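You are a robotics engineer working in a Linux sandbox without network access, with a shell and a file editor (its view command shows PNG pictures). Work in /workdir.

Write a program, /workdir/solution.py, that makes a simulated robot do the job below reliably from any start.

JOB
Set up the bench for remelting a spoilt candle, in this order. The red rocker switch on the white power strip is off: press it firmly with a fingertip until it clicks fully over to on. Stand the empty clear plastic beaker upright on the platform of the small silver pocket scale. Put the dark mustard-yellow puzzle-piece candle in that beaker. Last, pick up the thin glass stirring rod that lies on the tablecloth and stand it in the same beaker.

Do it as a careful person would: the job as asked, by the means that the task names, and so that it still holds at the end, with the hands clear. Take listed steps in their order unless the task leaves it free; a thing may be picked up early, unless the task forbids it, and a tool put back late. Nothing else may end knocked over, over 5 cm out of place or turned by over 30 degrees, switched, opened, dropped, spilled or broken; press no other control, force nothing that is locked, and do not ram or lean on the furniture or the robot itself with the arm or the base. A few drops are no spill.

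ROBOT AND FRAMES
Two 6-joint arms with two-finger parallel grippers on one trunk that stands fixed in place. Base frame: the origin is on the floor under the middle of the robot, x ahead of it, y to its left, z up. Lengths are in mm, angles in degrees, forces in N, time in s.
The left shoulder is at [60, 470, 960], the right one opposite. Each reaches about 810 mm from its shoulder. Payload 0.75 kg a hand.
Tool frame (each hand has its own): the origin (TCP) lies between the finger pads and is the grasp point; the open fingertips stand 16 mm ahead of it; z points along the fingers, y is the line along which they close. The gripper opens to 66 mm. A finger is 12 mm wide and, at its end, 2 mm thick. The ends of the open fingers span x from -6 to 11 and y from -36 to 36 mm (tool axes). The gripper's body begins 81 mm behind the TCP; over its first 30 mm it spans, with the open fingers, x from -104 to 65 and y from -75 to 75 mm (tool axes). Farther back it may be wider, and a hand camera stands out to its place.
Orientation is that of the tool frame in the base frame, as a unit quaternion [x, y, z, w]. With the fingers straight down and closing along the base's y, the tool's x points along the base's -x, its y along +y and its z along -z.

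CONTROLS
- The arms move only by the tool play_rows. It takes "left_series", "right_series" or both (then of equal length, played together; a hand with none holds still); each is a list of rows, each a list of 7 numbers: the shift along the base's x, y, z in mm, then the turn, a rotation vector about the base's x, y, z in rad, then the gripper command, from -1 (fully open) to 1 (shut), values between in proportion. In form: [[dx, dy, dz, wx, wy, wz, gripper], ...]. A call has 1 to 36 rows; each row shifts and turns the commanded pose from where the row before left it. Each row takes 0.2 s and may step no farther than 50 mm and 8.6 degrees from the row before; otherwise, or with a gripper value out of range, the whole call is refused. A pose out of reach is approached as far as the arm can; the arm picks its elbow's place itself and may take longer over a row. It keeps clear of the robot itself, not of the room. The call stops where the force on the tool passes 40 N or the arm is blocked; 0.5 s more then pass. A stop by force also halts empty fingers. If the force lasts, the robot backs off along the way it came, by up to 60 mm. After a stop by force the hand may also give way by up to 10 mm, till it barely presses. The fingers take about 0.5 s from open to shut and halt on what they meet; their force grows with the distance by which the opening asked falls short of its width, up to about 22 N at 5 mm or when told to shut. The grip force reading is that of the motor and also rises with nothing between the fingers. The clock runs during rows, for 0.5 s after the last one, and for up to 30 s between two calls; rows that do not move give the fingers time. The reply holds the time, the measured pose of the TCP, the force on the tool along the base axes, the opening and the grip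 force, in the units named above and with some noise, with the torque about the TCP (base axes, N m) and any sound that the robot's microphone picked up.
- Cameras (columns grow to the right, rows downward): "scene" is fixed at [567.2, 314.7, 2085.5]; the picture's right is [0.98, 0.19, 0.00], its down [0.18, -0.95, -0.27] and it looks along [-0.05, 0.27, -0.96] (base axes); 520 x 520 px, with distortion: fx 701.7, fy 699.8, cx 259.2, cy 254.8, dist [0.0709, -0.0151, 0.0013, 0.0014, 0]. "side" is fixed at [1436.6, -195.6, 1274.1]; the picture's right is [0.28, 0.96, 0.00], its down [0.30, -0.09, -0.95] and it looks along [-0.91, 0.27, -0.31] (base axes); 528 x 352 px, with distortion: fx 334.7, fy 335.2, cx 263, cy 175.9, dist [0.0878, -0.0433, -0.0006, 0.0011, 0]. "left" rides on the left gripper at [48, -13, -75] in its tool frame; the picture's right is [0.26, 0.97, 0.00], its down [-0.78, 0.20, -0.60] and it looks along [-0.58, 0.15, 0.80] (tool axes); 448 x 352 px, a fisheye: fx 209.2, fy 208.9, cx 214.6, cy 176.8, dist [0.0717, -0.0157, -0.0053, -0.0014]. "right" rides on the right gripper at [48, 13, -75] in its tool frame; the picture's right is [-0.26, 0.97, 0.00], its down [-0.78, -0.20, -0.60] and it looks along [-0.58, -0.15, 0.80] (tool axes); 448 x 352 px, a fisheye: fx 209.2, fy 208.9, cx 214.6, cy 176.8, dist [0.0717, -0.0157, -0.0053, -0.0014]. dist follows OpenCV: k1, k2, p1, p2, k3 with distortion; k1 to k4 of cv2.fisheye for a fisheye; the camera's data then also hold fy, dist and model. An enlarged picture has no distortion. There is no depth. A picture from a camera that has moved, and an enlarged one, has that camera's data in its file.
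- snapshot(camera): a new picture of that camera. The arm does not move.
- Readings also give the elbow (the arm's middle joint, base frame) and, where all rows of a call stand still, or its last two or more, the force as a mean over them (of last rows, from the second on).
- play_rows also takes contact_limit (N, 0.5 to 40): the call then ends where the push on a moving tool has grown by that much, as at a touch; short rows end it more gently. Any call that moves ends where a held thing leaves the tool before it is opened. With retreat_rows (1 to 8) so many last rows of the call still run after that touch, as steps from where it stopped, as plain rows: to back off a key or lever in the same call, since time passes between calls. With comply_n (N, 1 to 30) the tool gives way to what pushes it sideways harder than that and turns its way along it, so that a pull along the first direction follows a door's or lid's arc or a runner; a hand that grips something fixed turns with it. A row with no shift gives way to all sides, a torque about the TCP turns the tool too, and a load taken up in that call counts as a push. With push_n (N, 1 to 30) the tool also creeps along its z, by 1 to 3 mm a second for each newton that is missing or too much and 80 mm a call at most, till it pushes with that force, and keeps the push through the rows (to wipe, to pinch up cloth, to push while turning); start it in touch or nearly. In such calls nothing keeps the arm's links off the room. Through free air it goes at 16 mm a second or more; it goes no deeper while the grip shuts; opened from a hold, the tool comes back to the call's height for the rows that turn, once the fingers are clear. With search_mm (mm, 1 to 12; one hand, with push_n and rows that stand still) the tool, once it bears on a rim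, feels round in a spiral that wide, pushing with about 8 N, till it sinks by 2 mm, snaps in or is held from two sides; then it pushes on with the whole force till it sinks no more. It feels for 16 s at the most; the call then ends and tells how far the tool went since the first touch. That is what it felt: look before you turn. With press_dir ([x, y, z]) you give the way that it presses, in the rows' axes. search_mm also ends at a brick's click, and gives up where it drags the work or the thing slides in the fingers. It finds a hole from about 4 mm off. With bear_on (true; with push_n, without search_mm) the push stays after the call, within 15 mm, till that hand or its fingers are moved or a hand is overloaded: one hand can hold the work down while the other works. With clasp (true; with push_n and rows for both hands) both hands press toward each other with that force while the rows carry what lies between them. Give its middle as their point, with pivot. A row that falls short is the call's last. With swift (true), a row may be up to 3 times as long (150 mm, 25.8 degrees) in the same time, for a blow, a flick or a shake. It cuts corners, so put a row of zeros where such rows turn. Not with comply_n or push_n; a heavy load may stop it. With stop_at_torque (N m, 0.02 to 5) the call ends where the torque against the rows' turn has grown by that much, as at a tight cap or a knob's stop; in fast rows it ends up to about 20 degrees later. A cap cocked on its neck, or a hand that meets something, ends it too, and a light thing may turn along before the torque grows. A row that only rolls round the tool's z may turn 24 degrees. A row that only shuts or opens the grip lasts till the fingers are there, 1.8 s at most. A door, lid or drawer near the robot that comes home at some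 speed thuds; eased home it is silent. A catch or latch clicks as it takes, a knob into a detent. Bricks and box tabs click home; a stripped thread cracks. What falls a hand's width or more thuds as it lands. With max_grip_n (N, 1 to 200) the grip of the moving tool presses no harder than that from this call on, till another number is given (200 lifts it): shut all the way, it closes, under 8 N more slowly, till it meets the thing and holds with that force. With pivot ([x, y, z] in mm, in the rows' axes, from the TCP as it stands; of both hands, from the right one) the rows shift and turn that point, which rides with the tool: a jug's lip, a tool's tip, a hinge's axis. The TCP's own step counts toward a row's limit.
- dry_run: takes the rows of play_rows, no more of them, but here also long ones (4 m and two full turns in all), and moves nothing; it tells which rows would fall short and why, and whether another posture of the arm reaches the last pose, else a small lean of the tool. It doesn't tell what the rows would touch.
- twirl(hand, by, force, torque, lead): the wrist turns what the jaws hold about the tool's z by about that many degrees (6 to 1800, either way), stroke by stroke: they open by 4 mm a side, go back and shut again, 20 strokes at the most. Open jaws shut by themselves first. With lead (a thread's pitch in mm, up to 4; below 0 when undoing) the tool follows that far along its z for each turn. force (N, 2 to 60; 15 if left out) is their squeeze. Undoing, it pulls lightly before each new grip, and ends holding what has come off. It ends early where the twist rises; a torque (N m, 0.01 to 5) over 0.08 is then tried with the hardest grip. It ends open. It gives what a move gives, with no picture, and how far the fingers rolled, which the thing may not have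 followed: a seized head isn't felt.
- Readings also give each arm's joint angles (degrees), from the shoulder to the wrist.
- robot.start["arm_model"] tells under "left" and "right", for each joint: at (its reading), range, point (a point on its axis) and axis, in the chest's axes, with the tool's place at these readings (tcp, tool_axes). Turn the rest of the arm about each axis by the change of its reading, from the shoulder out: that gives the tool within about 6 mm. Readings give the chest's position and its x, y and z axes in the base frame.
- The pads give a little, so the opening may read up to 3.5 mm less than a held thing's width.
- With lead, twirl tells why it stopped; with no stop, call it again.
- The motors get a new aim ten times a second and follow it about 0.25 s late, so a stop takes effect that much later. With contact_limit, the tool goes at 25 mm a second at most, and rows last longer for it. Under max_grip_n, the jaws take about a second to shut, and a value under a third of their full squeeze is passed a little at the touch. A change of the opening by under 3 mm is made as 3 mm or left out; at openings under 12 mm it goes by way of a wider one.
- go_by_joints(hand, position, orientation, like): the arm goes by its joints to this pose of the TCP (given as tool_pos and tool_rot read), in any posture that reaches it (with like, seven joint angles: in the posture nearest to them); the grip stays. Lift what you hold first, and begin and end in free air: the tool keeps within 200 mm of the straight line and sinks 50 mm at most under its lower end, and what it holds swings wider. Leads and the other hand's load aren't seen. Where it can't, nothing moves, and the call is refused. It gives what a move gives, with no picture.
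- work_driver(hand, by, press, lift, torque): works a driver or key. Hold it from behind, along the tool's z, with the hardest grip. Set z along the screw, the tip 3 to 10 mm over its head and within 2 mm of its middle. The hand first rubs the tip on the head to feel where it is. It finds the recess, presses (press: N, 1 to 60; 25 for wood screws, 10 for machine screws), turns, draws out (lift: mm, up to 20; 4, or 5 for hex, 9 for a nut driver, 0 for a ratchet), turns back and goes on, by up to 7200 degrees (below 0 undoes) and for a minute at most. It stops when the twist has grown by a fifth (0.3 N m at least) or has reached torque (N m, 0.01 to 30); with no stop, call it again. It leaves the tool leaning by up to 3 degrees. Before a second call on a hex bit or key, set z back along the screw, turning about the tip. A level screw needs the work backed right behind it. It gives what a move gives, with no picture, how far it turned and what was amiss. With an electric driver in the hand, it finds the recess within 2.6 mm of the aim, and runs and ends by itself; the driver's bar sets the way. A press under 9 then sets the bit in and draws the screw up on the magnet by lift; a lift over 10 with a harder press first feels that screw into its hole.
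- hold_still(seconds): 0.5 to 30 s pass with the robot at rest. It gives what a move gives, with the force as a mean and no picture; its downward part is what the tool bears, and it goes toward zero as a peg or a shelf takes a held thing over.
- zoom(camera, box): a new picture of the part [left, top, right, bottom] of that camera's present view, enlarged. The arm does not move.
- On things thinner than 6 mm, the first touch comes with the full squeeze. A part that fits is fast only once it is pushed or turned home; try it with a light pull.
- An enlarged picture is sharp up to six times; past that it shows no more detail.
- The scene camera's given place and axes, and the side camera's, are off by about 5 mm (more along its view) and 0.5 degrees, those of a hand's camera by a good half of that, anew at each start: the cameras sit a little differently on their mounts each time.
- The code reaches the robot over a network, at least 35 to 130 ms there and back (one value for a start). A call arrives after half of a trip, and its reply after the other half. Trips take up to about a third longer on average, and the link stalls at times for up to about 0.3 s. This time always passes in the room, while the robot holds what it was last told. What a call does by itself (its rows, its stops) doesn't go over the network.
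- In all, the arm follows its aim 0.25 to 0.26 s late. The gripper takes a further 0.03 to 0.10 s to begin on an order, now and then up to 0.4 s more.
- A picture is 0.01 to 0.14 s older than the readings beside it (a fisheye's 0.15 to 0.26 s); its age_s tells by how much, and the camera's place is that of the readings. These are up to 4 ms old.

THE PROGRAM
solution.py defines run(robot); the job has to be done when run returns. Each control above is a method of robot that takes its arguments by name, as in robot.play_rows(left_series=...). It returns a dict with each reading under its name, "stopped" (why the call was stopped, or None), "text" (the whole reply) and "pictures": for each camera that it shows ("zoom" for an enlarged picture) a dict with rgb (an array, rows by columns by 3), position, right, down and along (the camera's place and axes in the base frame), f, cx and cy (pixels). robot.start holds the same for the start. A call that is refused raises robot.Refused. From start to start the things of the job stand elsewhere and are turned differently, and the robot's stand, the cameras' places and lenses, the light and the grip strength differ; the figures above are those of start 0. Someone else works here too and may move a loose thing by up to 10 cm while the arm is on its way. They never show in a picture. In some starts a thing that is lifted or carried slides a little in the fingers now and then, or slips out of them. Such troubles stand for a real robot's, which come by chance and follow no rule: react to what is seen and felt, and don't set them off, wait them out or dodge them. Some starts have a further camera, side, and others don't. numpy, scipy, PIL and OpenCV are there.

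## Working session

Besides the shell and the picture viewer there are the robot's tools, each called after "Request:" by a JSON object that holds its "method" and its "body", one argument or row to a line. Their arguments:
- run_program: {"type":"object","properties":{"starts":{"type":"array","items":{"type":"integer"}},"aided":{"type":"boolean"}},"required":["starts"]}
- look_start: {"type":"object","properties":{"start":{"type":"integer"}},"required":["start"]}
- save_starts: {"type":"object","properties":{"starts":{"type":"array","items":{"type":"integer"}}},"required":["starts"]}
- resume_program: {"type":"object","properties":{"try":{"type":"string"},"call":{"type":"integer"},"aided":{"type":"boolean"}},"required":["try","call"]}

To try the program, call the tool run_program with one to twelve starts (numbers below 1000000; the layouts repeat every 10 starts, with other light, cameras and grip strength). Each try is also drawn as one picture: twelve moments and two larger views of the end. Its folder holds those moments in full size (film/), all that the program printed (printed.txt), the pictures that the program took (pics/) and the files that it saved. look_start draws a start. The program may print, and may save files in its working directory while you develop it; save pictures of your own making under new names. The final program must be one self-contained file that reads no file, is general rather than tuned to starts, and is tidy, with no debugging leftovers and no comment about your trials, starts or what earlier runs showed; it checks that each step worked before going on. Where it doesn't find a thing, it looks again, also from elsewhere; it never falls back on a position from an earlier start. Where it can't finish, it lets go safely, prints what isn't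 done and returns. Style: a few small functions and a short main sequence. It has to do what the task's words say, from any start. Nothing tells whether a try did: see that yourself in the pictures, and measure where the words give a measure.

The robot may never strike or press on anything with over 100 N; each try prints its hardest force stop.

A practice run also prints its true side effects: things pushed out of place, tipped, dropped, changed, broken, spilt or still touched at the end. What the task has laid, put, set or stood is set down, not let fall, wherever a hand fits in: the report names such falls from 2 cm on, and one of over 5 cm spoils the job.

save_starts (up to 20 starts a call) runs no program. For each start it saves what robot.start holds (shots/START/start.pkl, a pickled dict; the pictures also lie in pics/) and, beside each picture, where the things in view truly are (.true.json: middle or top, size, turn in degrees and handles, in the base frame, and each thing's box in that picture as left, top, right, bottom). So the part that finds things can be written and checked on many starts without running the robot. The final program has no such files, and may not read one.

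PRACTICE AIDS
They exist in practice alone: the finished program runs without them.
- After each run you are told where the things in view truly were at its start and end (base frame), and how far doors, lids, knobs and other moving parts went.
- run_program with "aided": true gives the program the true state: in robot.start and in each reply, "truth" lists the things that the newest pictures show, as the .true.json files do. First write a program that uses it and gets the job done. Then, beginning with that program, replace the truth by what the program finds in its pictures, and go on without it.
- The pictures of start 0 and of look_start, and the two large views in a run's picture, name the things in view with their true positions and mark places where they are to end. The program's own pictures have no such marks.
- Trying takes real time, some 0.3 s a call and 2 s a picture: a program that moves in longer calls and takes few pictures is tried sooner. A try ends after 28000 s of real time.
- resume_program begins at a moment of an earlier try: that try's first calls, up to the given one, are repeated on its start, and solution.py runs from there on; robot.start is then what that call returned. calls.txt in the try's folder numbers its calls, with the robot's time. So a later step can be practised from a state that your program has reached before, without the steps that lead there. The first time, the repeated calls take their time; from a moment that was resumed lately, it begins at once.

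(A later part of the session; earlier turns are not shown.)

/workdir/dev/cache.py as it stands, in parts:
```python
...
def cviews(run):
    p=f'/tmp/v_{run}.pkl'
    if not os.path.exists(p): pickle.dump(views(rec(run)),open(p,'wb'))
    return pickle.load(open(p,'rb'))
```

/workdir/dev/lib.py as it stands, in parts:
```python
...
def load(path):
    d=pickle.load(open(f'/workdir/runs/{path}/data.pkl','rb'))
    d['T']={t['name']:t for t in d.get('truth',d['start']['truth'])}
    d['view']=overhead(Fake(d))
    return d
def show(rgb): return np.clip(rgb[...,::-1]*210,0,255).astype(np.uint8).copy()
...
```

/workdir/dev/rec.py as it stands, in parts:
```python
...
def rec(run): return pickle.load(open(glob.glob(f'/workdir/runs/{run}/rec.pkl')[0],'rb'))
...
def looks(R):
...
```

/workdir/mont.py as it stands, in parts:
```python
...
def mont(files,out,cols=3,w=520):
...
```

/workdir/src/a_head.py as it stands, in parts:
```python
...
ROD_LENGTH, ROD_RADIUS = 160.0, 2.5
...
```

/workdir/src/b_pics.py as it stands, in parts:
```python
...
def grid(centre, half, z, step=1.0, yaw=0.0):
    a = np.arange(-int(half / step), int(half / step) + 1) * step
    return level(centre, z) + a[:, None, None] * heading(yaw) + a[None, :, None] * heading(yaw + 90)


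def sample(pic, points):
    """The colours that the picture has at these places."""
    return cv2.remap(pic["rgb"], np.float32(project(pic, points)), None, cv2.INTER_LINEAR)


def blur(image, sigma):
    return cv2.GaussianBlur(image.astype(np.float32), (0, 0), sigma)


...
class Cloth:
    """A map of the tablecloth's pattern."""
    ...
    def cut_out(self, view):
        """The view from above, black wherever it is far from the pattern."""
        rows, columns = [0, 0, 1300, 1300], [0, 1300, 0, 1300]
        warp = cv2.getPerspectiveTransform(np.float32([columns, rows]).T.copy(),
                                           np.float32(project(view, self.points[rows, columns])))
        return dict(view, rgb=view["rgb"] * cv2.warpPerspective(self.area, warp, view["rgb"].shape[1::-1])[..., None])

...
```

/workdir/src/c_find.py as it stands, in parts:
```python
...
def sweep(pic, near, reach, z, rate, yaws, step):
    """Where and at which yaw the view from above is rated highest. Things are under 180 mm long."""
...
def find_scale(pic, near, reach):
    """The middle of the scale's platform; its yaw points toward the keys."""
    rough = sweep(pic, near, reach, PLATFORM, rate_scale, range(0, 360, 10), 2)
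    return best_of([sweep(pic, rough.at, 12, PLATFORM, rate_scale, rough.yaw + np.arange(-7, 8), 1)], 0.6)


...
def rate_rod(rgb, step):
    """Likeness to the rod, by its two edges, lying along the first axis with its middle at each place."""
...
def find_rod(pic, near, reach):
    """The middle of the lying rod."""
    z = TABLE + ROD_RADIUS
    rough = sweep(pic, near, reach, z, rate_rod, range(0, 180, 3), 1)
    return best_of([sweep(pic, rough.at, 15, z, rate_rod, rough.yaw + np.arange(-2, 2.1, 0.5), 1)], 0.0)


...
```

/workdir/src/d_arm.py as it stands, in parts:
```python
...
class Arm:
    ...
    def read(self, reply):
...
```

```bash
cd /workdir && cat src/e_job.py; cat dev/wrap.py; cat build.sh
```

```text
# ---------------------------------------------------------------- the bench

class Bench:
    """The robot's arms, the map of the cloth and where the things were last seen."""

    def __init__(self, robot):
        self.robot = robot
        self.arms = [Arm(robot, "left"), Arm(robot, "right")]
        self.survey()
        self.cloth = Cloth(self.view)
        self.scale = self.beaker = self.candle = None

    def survey(self):
        """Clears the view and looks at the table from above."""
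        for arm in self.arms:
            arm.park()
        self.view = overhead(self.robot)

    def find(self, finder, name):
        """Looks for a thing in the view from above, then afresh, then with the hands' cameras."""
        thing = finder(self.view, self.cloth.centre, 550)
        if thing is None:
            self.survey()
            thing = finder(self.view, self.cloth.centre, 550)
        for arm, swing in product(self.arms, (30, 0, 55, -35)):
            if thing is None:
                yaw = -swing * np.sign(arm.shoulder[1])
                arm.travel(Pose(level(arm.shoulder + 470 * heading(yaw), TRAVEL + 40), pointing(yaw)))
                thing = finder(arm.look(self.cloth), arm.tip, 300)
                arm.park()
        if thing is None:
            raise Trouble(f"the {name} is not to be seen")
        log("found", name, thing)
        return thing

    def ready(self, arm):
        """Parks the other arm, and measures this one's fingers over the cloth if that is still to do."""
        for other in self.arms:
            if other is not arm and apart(other.tip, other.shoulder) > 230:
                other.park()
        leaves = self.cloth.points[tuple(self.cloth.spots.T)]
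        best = max(leaves, key=lambda leaf: (np.linalg.norm(leaves - leaf, axis=1) < 130).sum()
                   - max(apart(leaf, arm.shoulder) - 560, 0) / 20)
        for swing, roll in ((0, 0), (3, 25), (-3, -25), (7, 0), (-7, 0), (0, 50)):
            if not (arm.measured and arm.fixes):
                yaw = bearing(best - arm.shoulder) + swing
                spot = arm.shoulder + np.clip(apart(best, arm.shoulder) - 90, 350, 500) * heading(yaw)
                arm.opening = OPEN
                arm.travel(Pose(level(spot, TRAVEL), pointing(yaw + roll)), 0)
                arm.measure_fingers()
                arm.look(self.cloth)
        if not (arm.measured and arm.fixes):
            raise Trouble(f"the {arm.side} camera doesn't make out the fingers and the cloth")

    def sight(self, arm, finder, thing, half, **options):
        """Finds a thing again with the hand's camera: in an enlargement, else up to 13 cm away."""
        pic = arm.look(self.cloth)
        seen = finder(arm.closer(pic, thing.at + options.pop("rise", 0) * UP, half), thing.at, 25, **options)
        seen = seen or finder(pic, thing.at, 130, **options)
        log("sight", finder.__name__, seen, "was", thing.at, "sure", arm.sure)
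        return seen


def cheapest(options):
    """The option (cost, ...) that costs least."""
    return min(options, key=lambda option: option[0])


# ---------------------------------------------------------------- the switch

def switch_pose(switch, side, tilt):
    """The fingertips' lower corner on one end of the rocker, the hand leaning away from the sockets."""
    spot = switch.at + 8 * side * heading(switch.yaw - 90) + 5 * heading(switch.yaw)
    return Pose(spot + (1.5 + 5.3 * np.sin(np.radians(tilt))) * UP, pointing(switch.yaw, tilt))


def press_switch(bench):
    switch = bench.find(find_switch, "switch")
    _, arm, tilt = cheapest((arm.strain(switch_pose(switch, 1, tilt)) + abs(tilt - 15) / 3, arm, tilt)
                            for arm in bench.arms for tilt in range(10, 45, 5))
    bench.ready(arm)
    arm.opening = 0
    goal = switch_pose(switch, 1, tilt)
    arm.travel(Pose(goal.tip + 45 * UP, goal.rot), TRAVEL + 20)
    for height in (20, 12):
        switch = switch._replace(at=(bench.sight(arm, find_switch, switch, 70) or switch).at)
        goal = switch_pose(switch, 1, tilt)
        arm.settle(Pose(goal.tip + height * UP, goal.rot))
    arm.nudge(-12 * UP)
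    for _ in range(10):
        arm.nudge(-5 * UP)
        if "click" in arm.reply["text"]:
            log(arm.reply["text"][-300:], arm.reply.keys())
            break
    arm.nudge(-4 * UP)
    arm.rise(40)
    bench.sight(arm, find_switch, switch, 70)
    arm.go(Pose(level(goal.tip, TRAVEL + 20), goal.rot))


# ---------------------------------------------------------------- the beaker

def wall_pinch(base, yaw, tilt, side):
    """One finger inside and one outside the wall of a beaker, leant so that the beaker will hang upright."""
    depth = 22 - abs(tilt) / 6
    along = 1.15 * depth * np.tan(np.radians(tilt))
    tip = base + (BEAKER_HEIGHT - depth) * UP + turn("z", yaw) @ [along, side * WALL_RADIUS, 0]
    return Pose(tip, pointing(yaw, tilt, -7 * side))


def plan_beaker(arms, start, goal):
    """The arm, tilt and wall, and the yaws at both ends, that suit this move of the beaker best."""
    options = []
    for arm, tilt, side in product(arms, range(0, 46, 5), (-1, 1)):
        ends = [cheapest((arm.strain(wall_pinch(base, yaw, tilt, side)), yaw)
                         for yaw in bearing(base - arm.shoulder) + np.arange(-40, 41, 10)) for base in (start, goal)]
        options.append((ends[0][0] + ends[1][0] + (tilt / 9) ** 2, arm, tilt, side, ends[0][1], ends[1][1]))
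    return cheapest(options)


def move_beaker(bench):
    scale, beaker = bench.find(find_scale, "scale"), bench.find(find_beaker, "beaker")
    cost, arm, tilt, side, yaw, last_yaw = plan = plan_beaker(bench.arms, beaker.at, scale.at)
    log("plan", cost, arm.side, tilt, side, yaw, last_yaw)
    bench.ready(arm)
    arm.opening = 28
    arm.travel(vantage(pointing(yaw, tilt), beaker.at + 60 * UP, TABLE + 150))
    beaker = bench.sight(arm, find_beaker, beaker, 90, rise=60)
    grasp = wall_pinch(beaker.at, yaw, tilt, side)
    arm.go(raised(grasp, 40))
    arm.settle(raised(grasp, 32), 1.5, 6, 8)
    seen = bench.sight(arm, find_beaker, beaker, 90, rise=60)
    if seen is None or apart(seen.at, beaker.at) > 8:
        bench.survey()
        return move_beaker(bench)
    arm.settle(grasp)
    bench.sight(arm, find_beaker, beaker, 90, rise=60)
    arm.grip(0)
    held = Pose(arm.tip, arm.rot)
    arm.rise(40)
    arm.look(bench.cloth)
    goal = wall_pinch(scale.at, last_yaw, tilt, side)
    arm.go(vantage(goal.rot, scale.at + 45 * heading(scale.yaw), goal.tip[2] + 65), step=20)
    scale = bench.sight(arm, find_scale, scale, 110) or scale
    goal = raised(wall_pinch(scale.at, last_yaw, tilt, side), held.tip[2] - grasp.tip[2])
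    arm.go(raised(goal, 50), step=20)
    arm.settle(raised(goal, 14), 1.5, 6, 8)
    bench.sight(arm, find_beaker, scale, 90, rise=60, base=PLATFORM + arm.tip[2] - goal.tip[2])
    arm.settle(goal, 2, 3, 0.5, 2)
    arm.look(bench.cloth)
    arm.grip(24)
    arm.rise(40)
    arm.opening = OPEN
    arm.go(vantage(pointing(last_yaw, 20), scale.at + 80 * UP, PLATFORM + 160))
    bench.beaker = bench.sight(arm, find_beaker, scale, 90, rise=60, base=PLATFORM) or scale
    bench.survey()
    bench.scale = scale


# ---------------------------------------------------------------- the candle

KNOB_DEPTH = 8.0


def knob_pinch(candle, yaw, tilt, lean):
    tip = candle.at + (CANDLE_HEIGHT - KNOB_DEPTH) * UP + 3 * np.tan(np.radians(tilt)) * heading(yaw)
    return Pose(tip, pointing(yaw, tilt, lean))


def candle_fit(tilt, knob_ahead):
    """How deep under the rim, and how far ahead of the middle, the fingers can take the candle."""
    fingers = np.array([(x * (5.3 + 0.33 * d), CANDLE_THICKNESS / 2 + 3.5 + 0.46 * d, -d)
                        for d in range(61) for x in (-1, 1)]) @ pointing(0, tilt).T
    ends = (-17.5, 26.5) if knob_ahead else (-26.5, 17.5)
    return max((depth, ahead) for depth, ahead in product(range(0, 46), range(-10, 11))
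               if -23.5 <= ends[0] + ahead and ends[1] + ahead <= 23.5
               and np.hypot(fingers[:, 0] + ahead, fingers[:, 1])[fingers[:, 2] < depth].max(initial=0) < WALL_RADIUS)


def candle_drop(base, yaw, tilt, fit):
    return Pose(base + (BEAKER_HEIGHT - fit[0]) * UP + fit[1] * heading(yaw), pointing(yaw, tilt))


def plan_candle(bench, candle):
    options, base = [], bench.beaker.at
    obstacles = [(base + BEAKER_HEIGHT * UP, RIM_RADIUS)]
    for tilt, half_turn in product(range(-10, 41, 5), (0, 180)):
        fit = candle_fit(tilt, half_turn == 0)
        for arm in bench.arms:
            put = cheapest((arm.strain(candle_drop(base, yaw, tilt, fit)), yaw)
                           for yaw in bearing(base - arm.shoulder) + np.arange(-40, 41, 10))
            yaw = candle.yaw + half_turn
            take = cheapest((arm.strain(knob_pinch(candle, yaw, tilt + more, lean), obstacles) + (lean / 3) ** 2 + (more / 3) ** 2,
                             knob_pinch(candle, yaw, tilt + more, lean), more, lean)
                            for lean in range(-16, 17, 4) for more in (-10, -5, 0, 5, 10))
            options.append((put[0] + take[0] + 1.5 * (40 - fit[0]), arm, half_turn, tilt, take[2], take[3], put[1], fit))
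    return cheapest(options)


def move_candle(bench):
    candle = bench.find(find_candle, "candle")
    cost, arm, half_turn, tilt, more, lean, last_yaw, fit = plan_candle(bench, candle)
    log("plan", cost, arm.side, half_turn, tilt, more, lean, last_yaw, fit)
    bench.ready(arm)
    arm.opening = 34
    grasp = knob_pinch(candle, candle.yaw + half_turn, tilt + more, lean)
    arm.travel(vantage(grasp.rot, candle.at + 25 * UP, TABLE + 105))
    seen = bench.sight(arm, find_candle, candle, 60, rise=25)
    if abs(wrap(seen.yaw - candle.yaw)) < 20:
        candle = seen
    grasp = knob_pinch(candle, candle.yaw + half_turn, tilt + more, lean)
    arm.go(raised(grasp, 28))
    arm.settle(raised(grasp, 22), 1.5, 6, 8)
    bench.sight(arm, find_candle, candle, 60, rise=25)
    arm.settle(grasp)
    arm.look(bench.cloth)
    arm.grip(0)
    arm.rise(30)
    arm.look(bench.cloth)
    goal = candle_drop(bench.beaker.at, last_yaw, tilt, fit)
    arm.travel(vantage(goal.rot, bench.beaker.at + 70 * UP, PLATFORM + BEAKER_HEIGHT + 65), TRAVEL + 20, step=25)
    bench.beaker = bench.sight(arm, find_beaker, bench.beaker, 90, rise=60, base=PLATFORM) or bench.beaker
    goal = candle_drop(bench.beaker.at, last_yaw, tilt, fit)
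    arm.go(raised(goal, fit[0] + 52))
    arm.settle(raised(goal, fit[0] + 44), 1.5, 6, 8)
    arm.look(bench.cloth)
    arm.settle(raised(goal, 14), 1, 6, 4)
    arm.settle(goal, 1.5, 3, 1, 2)
    arm.look(bench.cloth)
    arm.grip(arm.width + 6)
    arm.rise(50)
    arm.opening = OPEN
    arm.go(vantage(pointing(last_yaw, 20), bench.beaker.at + 80 * UP, PLATFORM + 160))
    bench.beaker = bench.sight(arm, find_beaker, bench.beaker, 90, rise=40, base=PLATFORM) or bench.beaker
    bench.candle = Thing(goal.tip, last_yaw, 1)
    bench.survey()


# ---------------------------------------------------------------- the rod

ROD_BELOW = 122.0


def rod_pinch(rod, yaw, way, tilt):
    """The fingertips' lower corner on the cloth by the rod's top end. Its foot lies way * heading(yaw)."""
    spot = level(rod.at, TABLE) + way * (ROD_LENGTH / 2 - ROD_BELOW) * heading(yaw)
    return Pose(spot + 5.3 * np.sin(np.radians(tilt)) * UP + way * 3 * heading(yaw), pointing(yaw, way * tilt))


def rod_stand(foot, yaw, way, tilt, slant):
    """The hand's pose when the rod's foot is there and the rod slants by that much."""
    down = pointing(yaw, way * slant)[:, 2]
    return Pose(foot - ROD_BELOW * down, pointing(yaw, way * (tilt + slant - 90)))


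def rod_foot(bench, yaw, way, slant):
    """The place on the beaker's floor where the slanting rod keeps farthest from candle, wall and rim."""
    base, candle = bench.beaker.at, bench.candle
    feet = grid(base, 26, base[2] + 3, 2).reshape(-1, 3)
    run = -way * np.tan(np.radians(slant)) * heading(yaw)
    gaps = [BASE_RADIUS - 1 - apart(feet.T, base), WALL_RADIUS - apart((feet + 88 * run).T, base)]
    across = np.array([(feet + height * run - candle.at) @ heading(candle.yaw + 90) for height in (0, 40)])
    gaps = np.min(gaps + [np.maximum(across.min(0), -across.max(0)) - CANDLE_THICKNESS / 2], 0)
    return gaps.max() - ROD_RADIUS, feet[gaps.argmax()]


def plan_rod(bench, rod):
    options = []
    obstacles = [(bench.beaker.at + BEAKER_HEIGHT * UP, RIM_RADIUS)]
    for arm, yaw, way, tilt in product(bench.arms, (rod.yaw, rod.yaw + 180), (-1, 1), (10, 15, 20, 25)):
        grasp = rod_pinch(rod, yaw, way, tilt)
        cost = arm.strain(grasp, obstacles) + (tilt / 10) ** 2
        for last_yaw, slant in product(range(0, 360, 15), (12, 18)) if cost < 150 else ():
            gap, foot = rod_foot(bench, last_yaw, way, slant)
            goal = rod_stand(foot, last_yaw, way, tilt, slant)
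            a, b = arm.angles(grasp), arm.angles(goal)
            poses = [goal] + [Pose(grasp.tip + k * (goal.tip - grasp.tip) + 100 * UP, pointing(*(a + k * (b - a)))) for k in (0.4, 0.7, 1)]
            options.append((cost + sum(arm.strain(pose, obstacles, 5) for pose in poses) + abs(b - a)[0] / 40 - 2 * gap,
                            arm, yaw - rod.yaw, way, tilt, last_yaw, slant))
    return cheapest(options)


def move_rod(bench):
    rod = bench.find(find_rod, "rod")
    cost, arm, half_turn, way, tilt, last_yaw, slant = plan_rod(bench, rod)
    log("plan", cost, arm.side, half_turn, way, tilt, last_yaw, slant, rod_foot(bench, last_yaw, way, slant))
    bench.ready(arm)
    arm.opening = 26
    yaw = rod.yaw + half_turn
    grasp = rod_pinch(rod, yaw, way, tilt)
    arm.travel(vantage(grasp.rot, grasp.tip - 20 * way * heading(yaw), TABLE + 75))
    seen = bench.sight(arm, find_rod, rod, 110)
    if seen:
        rod, yaw = seen, yaw + wrap(2 * (seen.yaw - yaw)) / 2
    grasp = rod_pinch(rod, yaw, way, tilt)
    arm.go(raised(grasp, 28))
    arm.settle(raised(grasp, 20), 1.5, 6, 8)
    bench.sight(arm, find_rod, rod, 110)
    arm.settle(raised(grasp, 2), 1.5)
    arm.nudge(-7 * UP)
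    arm.look(bench.cloth)
    arm.grip(0)
    arm.rise(30)
    arm.look(bench.cloth)
    goal = rod_stand(rod_foot(bench, last_yaw, way, slant)[1], last_yaw, way, tilt, slant)
    arm.go(Pose(level(arm.tip, TRAVEL + 40), grasp.rot), raised(goal, 135), step=25)
    bench.sight(arm, find_beaker, bench.beaker, 90, rise=60, base=PLATFORM)
    arm.settle(raised(goal, 102), 1.5, 6, 8)
    arm.look(bench.cloth)
    arm.settle(raised(goal, 50), 1.5, 6, 8)
    arm.settle(goal, 2, 3, 1, 2)
    arm.look(bench.cloth)
    arm.grip(22)
    arm.look(bench.cloth)
    arm.go(Pose(goal.tip - 60 * goal.rot[:, 2] + 10 * UP, goal.rot), step=15)
    arm.look(bench.cloth)
    arm.go(raised(Pose(arm.tip, arm.rot), 80))
    arm.opening = OPEN
    arm.park()
    arm = bench.arms[0]
    arm.go(vantage(pointing(bearing(bench.beaker.at - arm.shoulder), 30), bench.beaker.at + 90 * UP, PLATFORM + 200))
    bench.sight(arm, find_beaker, bench.beaker, 120, rise=90, base=PLATFORM)


def run(robot):
    bench = Bench(robot)
    press_switch(bench)
    move_beaker(bench)
    move_candle(bench)
    move_rod(bench)
    bench.survey()


# ---- dev wrapper
import pickle, traceback
np.set_printoptions(precision=1, suppress=True, linewidth=200, legacy="1.25")
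_L = open("log.txt", "w")
_REC = []
_EST = {}
def log(*a):
    print(*[round(float(x), 2) if isinstance(x, (float, np.floating)) else x for x in a], file=_L, flush=True)
class _Proxy:
    def __init__(s, robot):
        s._r = robot; s.start = robot.start; s.Refused = robot.Refused
    def __getattr__(s, name):
        def call(**k):
            r = getattr(s._r, name)(**k)
            _REC.append((name, k, r))
            return r
        return call
_play = Arm.play
def _lplay(s, aims, rests=0, **o):
    r = _play(s, aims, rests, **o)
    t = s.reply["text"]
    _EST[len(_REC)] = dict(tip=s.tip, rot=s.rot, side=s.side, width=s.width)
    snd = [l for l in t.splitlines() if "sound" in l.lower() or "heard" in l.lower()]
    log(f"  #{len(_REC)} t={s.reply['time']:.0f} {s.side[0]} n={len(aims)} tip", s.tip, "lag", s.reading.tip - s.aim.tip, "ang", s.angles(Pose(s.tip, s.rot)), "F", s.force, "w", s.width, r or "", *snd)
    return r
Arm.play = _lplay
_look = Arm.look
def _llook(s, cloth):
    before = s.tip.copy(), s.rot.copy()
    p = _look(s, cloth)
    _REC.append(("look", dict(tip=s.tip, rot=s.rot, side=s.side, error=s.error), {k: v for k, v in p.items() if k != "rgb"}))
    log(f"  look #{len(_REC)} sure={s.sure} jump", s.tip - before[0], np.degrees(rotvec(s.rot @ before[1].T)), "tip", s.tip, "q", s.reply[s.side + "_joint angles"])
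    return p
Arm.look = _llook
_run = run
def run(robot):
    try:
        _run(_Proxy(robot))
    except Exception:
        log(traceback.format_exc()); print(traceback.format_exc()[-600:])
    finally:
        pickle.dump(dict(start=robot.start, rec=_REC, est=_EST), open("rec.pkl", "wb"))
#!/bin/bash
cd /workdir; cat src/a_head.py src/b_pics.py src/c_find.py src/d_arm.py src/e_job.py dev/wrap.py > solution.py; python3 -m py_compile solution.py
```

```bash
cd /workdir && cat t23.py; echo ------; cat t24.py; echo -----; cat dev/cache.py dev/rec.py dev/lib.py; grep -n "def rate_rod" -A22 runs/015_start0/solution.py
```

```text
exec(open('/workdir/dev/cache.py').read())
import re
def err(t,T,off):
    if t is None: return None
    r=T['glass stirring rod']; y=r['yaw']+90; d=(t.at+off-r['centre'])@turn('z',y)
    return f"{t.score:.2f} al {d[0]:5.1f} lat {d[1]:5.1f} yaw {wrap(2*(t.yaw-y))/2:4.1f}"
ims=[]
for s in range(20,30):
    d=load(f'008_start{s}'); v=d['view']; C=Cloth(v); sc=find_scale(v,C.centre,550); off=np.array(d['T']['scale platform']['top'])-sc.at
    print(s,err(find_rod(v,d['T']['glass stirring rod']['centre']-off,60),d['T'],off))
for run in ('015_start0','015_start1','015_start5','015_start6','015_start8','014_start7','014_start1'):
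    V=cviews(run); C=Cloth(V[0][1]); sc=find_scale(V[0][1],C.centre,550); off=np.array(V[0][2]['scale platform']['top'])-sc.at
    c=V[0][2]['glass stirring rod']['centre']-off
    print(run,err(find_rod(V[0][1],c,60),V[0][2],off))
    for i,w,z,T,k in looks(rec(run)):
        r=T.get('glass stirring rod')
        if z is not None and r and r['centre'][2]<764 and apart(k['tip'],c)<110 and k['tip'][2]<850 and abs(k['tip'][1]-c[1])<25:
            print('    ',i,round(k['tip'][2]-760),'zoom',err(find_rod(z,c,60),T,off),'| wide',0); ims+=[top(z,c,100,762.5,100),top(w,c,100,762.5,100)]
mont(ims,'pics/b.png',8,200)
------
exec(open('/workdir/dev/cache.py').read())
ims=[]
for s in (0,1,5,8):
    V=cviews(f'015_start{s}'); C=Cloth(V[0][1]); t=time.time(); v=C.cut_out(V[-1][1]); f=find_rod(v,C.centre,550); print('whole',s,f,round(time.time()-t))
    im=show(v['rgb']); p=project(v,f.at+np.outer([-80,80],heading(f.yaw))).astype(int); cv2.line(im,tuple(p[0]),tuple(p[1]),(0,0,255),3); ims.append(im)
mont(ims,'pics/a.png',4,480)
-----
exec(open('/workdir/dev/rec.py').read().replace("__name__=='__main__'","False"))
import os
def cviews(run):
    p=f'/tmp/v_{run}.pkl'
    if not os.path.exists(p): pickle.dump(views(rec(run)),open(p,'wb'))
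    return pickle.load(open(p,'rb'))
exec(open('/workdir/dev/lib.py').read())
import glob
def rec(run): return pickle.load(open(glob.glob(f'/workdir/runs/{run}/rec.pkl')[0],'rb'))
def pics(R,a=0,b=9999,scene=False):
    out=[]
    for i,(n,k,r) in enumerate(R['rec']):
        if a<=i+1<=b and n in('snapshot','zoom') and (scene or k['camera']!='scene'):
            im=list(r['pictures'].values())[0]['rgb'][...,::-1].copy(); cv2.putText(im,str(i+1),(3,16),0,0.6,(0,255,255),2); out.append(im)
    return out
NAMES={'b':'plastic beaker','c':'puzzle piece candle','r':'glass stirring rod','s':'pocket scale','w':'power strip switch'}
def truth(R,keys,a=0,b=9999):
    last={}
    for i,(n,k,r) in enumerate(R['rec']):
        if a<=i+1<=b and isinstance(r,dict):
            for t in r.get('truth',[]):
                for key in keys:
                    if t['name']==NAMES[key]:
                        s=f"{key} {[int(x) for x in t['centre']]} yaw {t.get('yaw')} tilt {t.get('tilt')} z {t.get('foot_top_z')}"
                        if last.get(key)!=s: print(i+1,s)
                        last[key]=s
if __name__=='__main__':
    R=rec(sys.argv[1]); a,b=int(sys.argv[2]),int(sys.argv[3])
    if int(sys.argv[4]): mont(pics(R,a,b),'/workdir/pics/a.png',int(sys.argv[4]),int(sys.argv[5]))
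    if len(sys.argv)>6: truth(R,sys.argv[6],a,b)
class FakeRec:
    def __init__(s,R,i): s.R=R; s.i=i
    def snapshot(s,camera): s.i+=1; return s.R['rec'][s.i-1][2]
    def zoom(s,camera,box): s.i+=1; return s.R['rec'][s.i-1][2]
def views(R):
    "[(index, stitched view, truth dict)]"
    out=[]
    for i,(n,k,r) in enumerate(R['rec']):
        if n=='snapshot' and k['camera']=='scene':
            out.append((i,overhead(FakeRec(R,i)),{t['name']:t for t in r.get('truth',[])}))
    return out
def looks(R):
    "[(index, located wide pic, zoom pic or None, truth, look record)]"
    out=[]
    for i,(n,k,r) in enumerate(R['rec']):
        if n=='look':
            raw=list(R['rec'][i-1][2]['pictures'].values())[0]; pic=dict(r,rgb=balanced(raw)['rgb']); z=None
            if i+1<len(R['rec']) and R['rec'][i+1][0]=='zoom' and R['rec'][i+1][1]['camera']!='scene':
                zr=R['rec'][i+1][2]['pictures']['zoom']; spin=axes(pic)@axes(raw).T
                z=placed(balanced(zr),pic['position'],spin@axes(zr))
            out.append((i+1,pic,z,{t['name']:t for t in R['rec'][i-1][2].get('truth',[])},k))
    return out
import pickle,sys,time
sys.path.insert(0,'/workdir')
from mont import mont
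exec(''.join(open(f'/workdir/src/{n}.py').read() for n in('a_head','b_pics','c_find')))
np.set_printoptions(precision=1,suppress=True,linewidth=170)
ALL=[]
class Fake:
    def __init__(s,d): s.d=d; s.k=0
    def snapshot(s,camera): return {'pictures':{'scene':s.d['scene']}}
    def zoom(s,camera,box): s.k+=1; return {'pictures':{'zoom':s.d['tiles'][(s.k-1)%len(s.d['tiles'])]}}
def load(path):
    d=pickle.load(open(f'/workdir/runs/{path}/data.pkl','rb'))
    d['T']={t['name']:t for t in d.get('truth',d['start']['truth'])}
    d['view']=overhead(Fake(d))
    return d
def show(rgb): return np.clip(rgb[...,::-1]*210,0,255).astype(np.uint8).copy()
def top(pic,c,h,z,n=200,yaw=0): return show(sample(pic,grid(c,h,z,h/n,yaw))[::-1,::-1])
350:def rate_rod(rgb, step):
351-    """Likeness to the grey rod, lying along the first axis with its middle at each place."""
352-    grey = blur(rgb.mean(2), 1 / step)
353-    left, right = np.roll(grey, round(6 / step), 1), np.roll(grey, -round(6 / step), 1)
354-    dark, light = np.minimum(left, right), np.maximum(left, right)
355-    plain = (grey > 0.2) & (np.ptp(rgb, axis=2) < 0.22 * grey)
356-    on_cloth = np.clip((1 - grey / (dark + 0.01)) / 0.07 * plain - 1, -1, 1)
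357-    overhanging = np.clip((1 - light / (grey + 0.01)) / 0.4 * plain, 0, 0.4) * (light < 0.35)
358-    along = np.full((int((ROD_LENGTH + 20) / step) | 1, 1), -0.5, np.float32)
359-    along[int(10 / step):-int(10 / step)] = 1
360-    return cv2.filter2D(np.float32(np.where(dark > 0.42, on_cloth, overhanging)), -1, along * step / ROD_LENGTH)
361-
362-
363-def find_rod(pic, near, reach):
364-    """The middle of the lying rod."""
365-    z = TABLE + ROD_RADIUS
366-    rough = sweep(pic, near, reach, z, rate_rod, range(0, 180, 3), 2)
367-    return best_of([sweep(pic, rough.at, 15, z, rate_rod, rough.yaw + np.arange(-3, 3.1, 0.5), 1)], 0.4)
368-
369-
370-# ---------------------------------------------------------------- the arms
371-
372-DOWN = np.diag([-1.0, 1.0, -1.0])
```

View /workdir/pics/a.png

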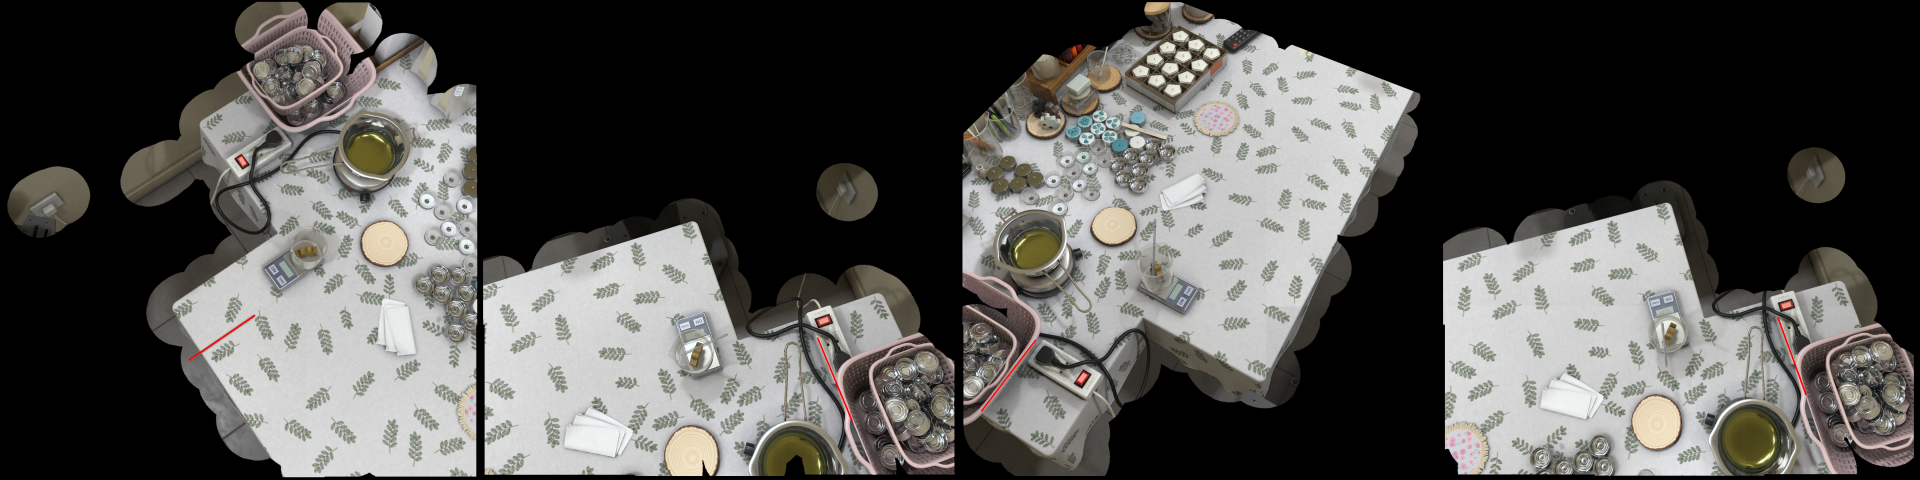

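```bash
cd /workdir && cat > t25.py <<'EOF'
exec(open('/workdir/dev/cache.py').read())
def rate_line(rgb, step):
    grey = blur(rgb.mean(2), 1 / step)
    left, right = np.roll(grey, round(6 / step), 1), np.roll(grey, -round(6 / step), 1)
    dark = np.minimum(left, right)
    plain = (grey > 0.2) & (np.ptp(rgb, axis=2) < 0.22 * grey)
    on_cloth = np.clip((1 - grey / (dark + 0.01)) / 0.07 * plain - 1, -1, 1) * (dark > 0.42)
    return cv2.blur(np.float32(on_cloth), (1, int(ROD_LENGTH / step)))
for s in (0,1,5,6,8):
    V=cviews(f'015_start{s}'); C=Cloth(V[0][1])
    for k in (0,-1):
      for cut in (0,1):
        t=time.time(); v=C.cut_out(V[k][1]) if cut else V[k][1]; f=sweep(v,C.centre,550,762.5,rate_line,range(0,180,3),2); print(s,k,cut,f.at,f.yaw,round(f.score,2),round(time.time()-t), V[k][2].get('glass stirring rod',{}).get('centre'))
for s in range(20,30):
    d=load(f'008_start{s}'); v=d['view']; C=Cloth(v); f=sweep(C.cut_out(v),C.centre,550,762.5,rate_line,range(0,180,3),2); print(s,f.at,f.yaw,round(f.score,2),d['T']['glass stirring rod']['centre'])
EOF
python3 t25.py
```

```text
0 0 0 [484.2 327.8 762.5] 135 1.0 6 [491.0, 463.0, 762.0]
0 0 1 [522.4 484.8 762.5] 45 0.72 5 [491.0, 463.0, 762.0]
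0 -1 0 [484.2 327.8 762.5] 135 1.0 5 [491.0, 463.0, 762.0]
0 -1 1 [522.4 484.8 762.5] 45 0.72 5 [491.0, 463.0, 762.0]
1 0 0 [284.7 -17.8 762.5] 0 0.79 5 [275.0, -20.0, 762.0]
1 0 1 [284.7 -17.8 762.5] 0 0.79 5 [275.0, -20.0, 762.0]
1 -1 0 [783.4 246.1 762.5] 177 0.37 5 [498.0, 26.0, 849.0]
1 -1 1 [783.4 246.1 762.5] 177 0.37 4 [498.0, 26.0, 849.0]
5 0 0 [323.7 118.6 762.5] 0 0.73 5 [325.0, 130.0, 762.0]
5 0 1 [323.7 118.6 762.5] 0 0.73 5 [325.0, 130.0, 762.0]
5 -1 0 [ 199.7 -423.4  762.5] 90 0.63 5 [570.0, 152.0, 849.0]
5 -1 1 [ 757.3 -343.8  762.5] 81 0.52 5 [570.0, 152.0, 849.0]
6 0 0 [333.9 119.7 762.5] 0 0.8 5 [325.0, 130.0, 762.0]
6 0 1 [333.9 119.7 762.5] 0 0.8 5 [325.0, 130.0, 762.0]
6 -1 0 [689.1 371.5 762.5] 177 0.36 5 [565.0, 149.0, 849.0]
6 -1 1 [689.1 371.5 762.5] 177 0.36 5 [565.0, 149.0, 849.0]
8 0 0 [277.5  35.9 762.5] 0 0.81 5 [275.0, 30.0, 762.0]
8 0 1 [277.5  35.9 762.5] 0 0.81 5 [275.0, 30.0, 762.0]
8 -1 0 [788.1 300.9 762.5] 177 0.44 5 [528.0, 54.0, 850.0]
8 -1 1 [788.1 300.9 762.5] 177 0.44 5 [528.0, 54.0, 850.0]
20 [510.3 462.3 762.5] 45 0.71 [491.0, 463.0, 762.0]
21 [273.4 -20.2 762.5] 0 0.82 [275.0, -20.0, 762.0]
22 [277.2 -17.1 762.5] 0 0.8 [275.0, -20.0, 762.0]
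23 [277.1 -32.1 762.5] 0 0.82 [275.0, -20.0, 762.0]
24 [265.6 -14.1 762.5] 0 0.79 [275.0, -20.0, 762.0]
25 [331.6 135.7 762.5] 0 0.81 [325.0, 130.0, 762.0]
26 [329.8 117.  762.5] 0 0.8 [325.0, 130.0, 762.0]
27 [276.5  34.3 762.5] 0 0.82 [275.0, 30.0, 762.0]
28 [268.4  32.5 762.5] 0 0.81 [275.0, 30.0, 762.0]
29 [339.8 119.7 762.5] 0 0.82 [325.0, 130.0, 762.0]
```

```bash
cd /workdir && python3 t23.py | tail -32
```

```text
20 0.93 al   1.0 lat   2.0 yaw -0.5
21 0.91 al  -2.0 lat  -1.0 yaw  0.5
22 0.89 al  -4.0 lat  -0.0 yaw  0.5
23 0.88 al  -2.0 lat  -1.0 yaw  0.5
24 0.92 al  -1.0 lat   1.0 yaw  0.0
25 0.88 al   0.0 lat   1.0 yaw -0.5
26 0.85 al  -0.0 lat   0.0 yaw  0.5
27 0.89 al  -3.0 lat   0.0 yaw -0.5
28 0.89 al  -3.0 lat  -3.0 yaw  0.0
29 0.88 al  -3.0 lat  -2.0 yaw  0.0
015_start0 0.99 al  -1.0 lat  -2.0 yaw  0.0
015_start1 0.90 al  -3.0 lat  -2.0 yaw  1.5
     167 79 zoom 0.81 al  48.0 lat  -1.0 yaw  1.0 | wide 0
     175 23 zoom 0.72 al  -1.0 lat  -0.9 yaw  0.5 | wide 0
015_start5 0.90 al  -2.0 lat  -1.0 yaw  0.0
     178 75 zoom 0.78 al   1.0 lat  -1.0 yaw  0.5 | wide 0
     184 21 zoom 0.86 al   3.0 lat  -1.0 yaw  0.0 | wide 0
015_start6 0.86 al  -1.0 lat  -2.0 yaw  0.5
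     161 80 zoom 0.69 al  -0.0 lat  -1.0 yaw  0.5 | wide 0
     168 20 zoom 0.66 al  -3.0 lat  -0.1 yaw  1.0 | wide 0
015_start8 0.90 al  -4.0 lat  -3.0 yaw  0.0
     160 83 zoom 0.71 al  -1.0 lat  -2.0 yaw  0.5 | wide 0
     167 20 zoom 0.82 al   2.0 lat  -2.0 yaw  0.0 | wide 0
014_start7 0.90 al  -4.0 lat   0.0 yaw  0.0
     137 78 zoom 0.77 al  -7.0 lat   0.0 yaw -0.5 | wide 0
     143 15 zoom 0.83 al  -6.0 lat   0.0 yaw -0.5 | wide 0
014_start1 0.90 al  -3.0 lat  -2.0 yaw  1.5
     141 78 zoom 0.79 al  47.0 lat  -1.0 yaw  1.0 | wide 0
     148 22 zoom 0.75 al -11.0 lat  -1.2 yaw  1.0 | wide 0
```

View /workdir/pics/b.png

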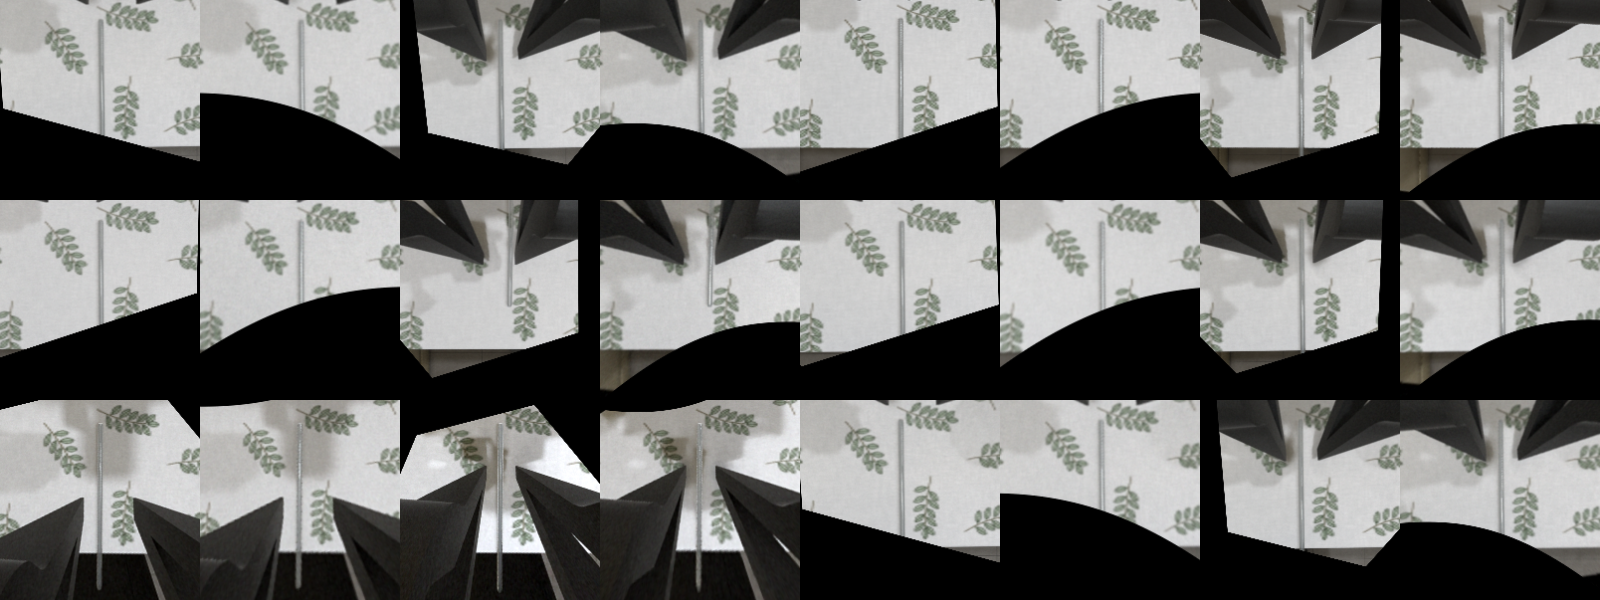

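```bash
cd /workdir && cat > t26.py <<'EOF'
exec(open('/workdir/dev/cache.py').read())
run='015_start1'
V=cviews(run); C=Cloth(V[0][1]); sc=find_scale(V[0][1],C.centre,550); off=np.array(V[0][2]['scale platform']['top'])-sc.at
c=V[0][2]['glass stirring rod']['centre']-off
for i,w,z,T,k in looks(rec(run)):
    if i==167:
        f=find_rod(z,c,60); print(f,c,T['glass stirring rod'])
        pts=grid(c,150,762.5,1,f.yaw); rgb=sample(z,pts); s=rate_rod(rgb,1)
        print(np.round(s[90:211:6,140:160].max(1),2).tolist())
        mont([show(rgb),np.uint8(np.clip(s,0,1)*255)[...,None].repeat(3,2)],'pics/a.png',2,600)
EOF
python3 t26.py
```

```text
Thing(at=array([332.7, -17.8, 762.5]), yaw=np.float64(1.0), score=np.float64(0.8067715764045715)) [284.7 -16.8 762. ] {'name': 'glass stirring rod', 'centre': [275.0, -20.0, 762.0], 'size': [5.0, 5.0, 160.0], 'yaw': -90.0, 'tilt': 90, 'foot_top_z': [760.0, 765.0]}
[0.3100000023841858, 0.3499999940395355, 0.38999998569488525, 0.4300000071525574, 0.47999998927116394, 0.5199999809265137, 0.5600000023841858, 0.6000000238418579, 0.6399999856948853, 0.699999988079071, 0.7699999809265137, 0.75, 0.7099999785423279, 0.6700000166893005, 0.6499999761581421, 0.6700000166893005, 0.699999988079071, 0.7599999904632568, 0.8100000023841858, 0.7200000286102295, 0.6499999761581421]
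```

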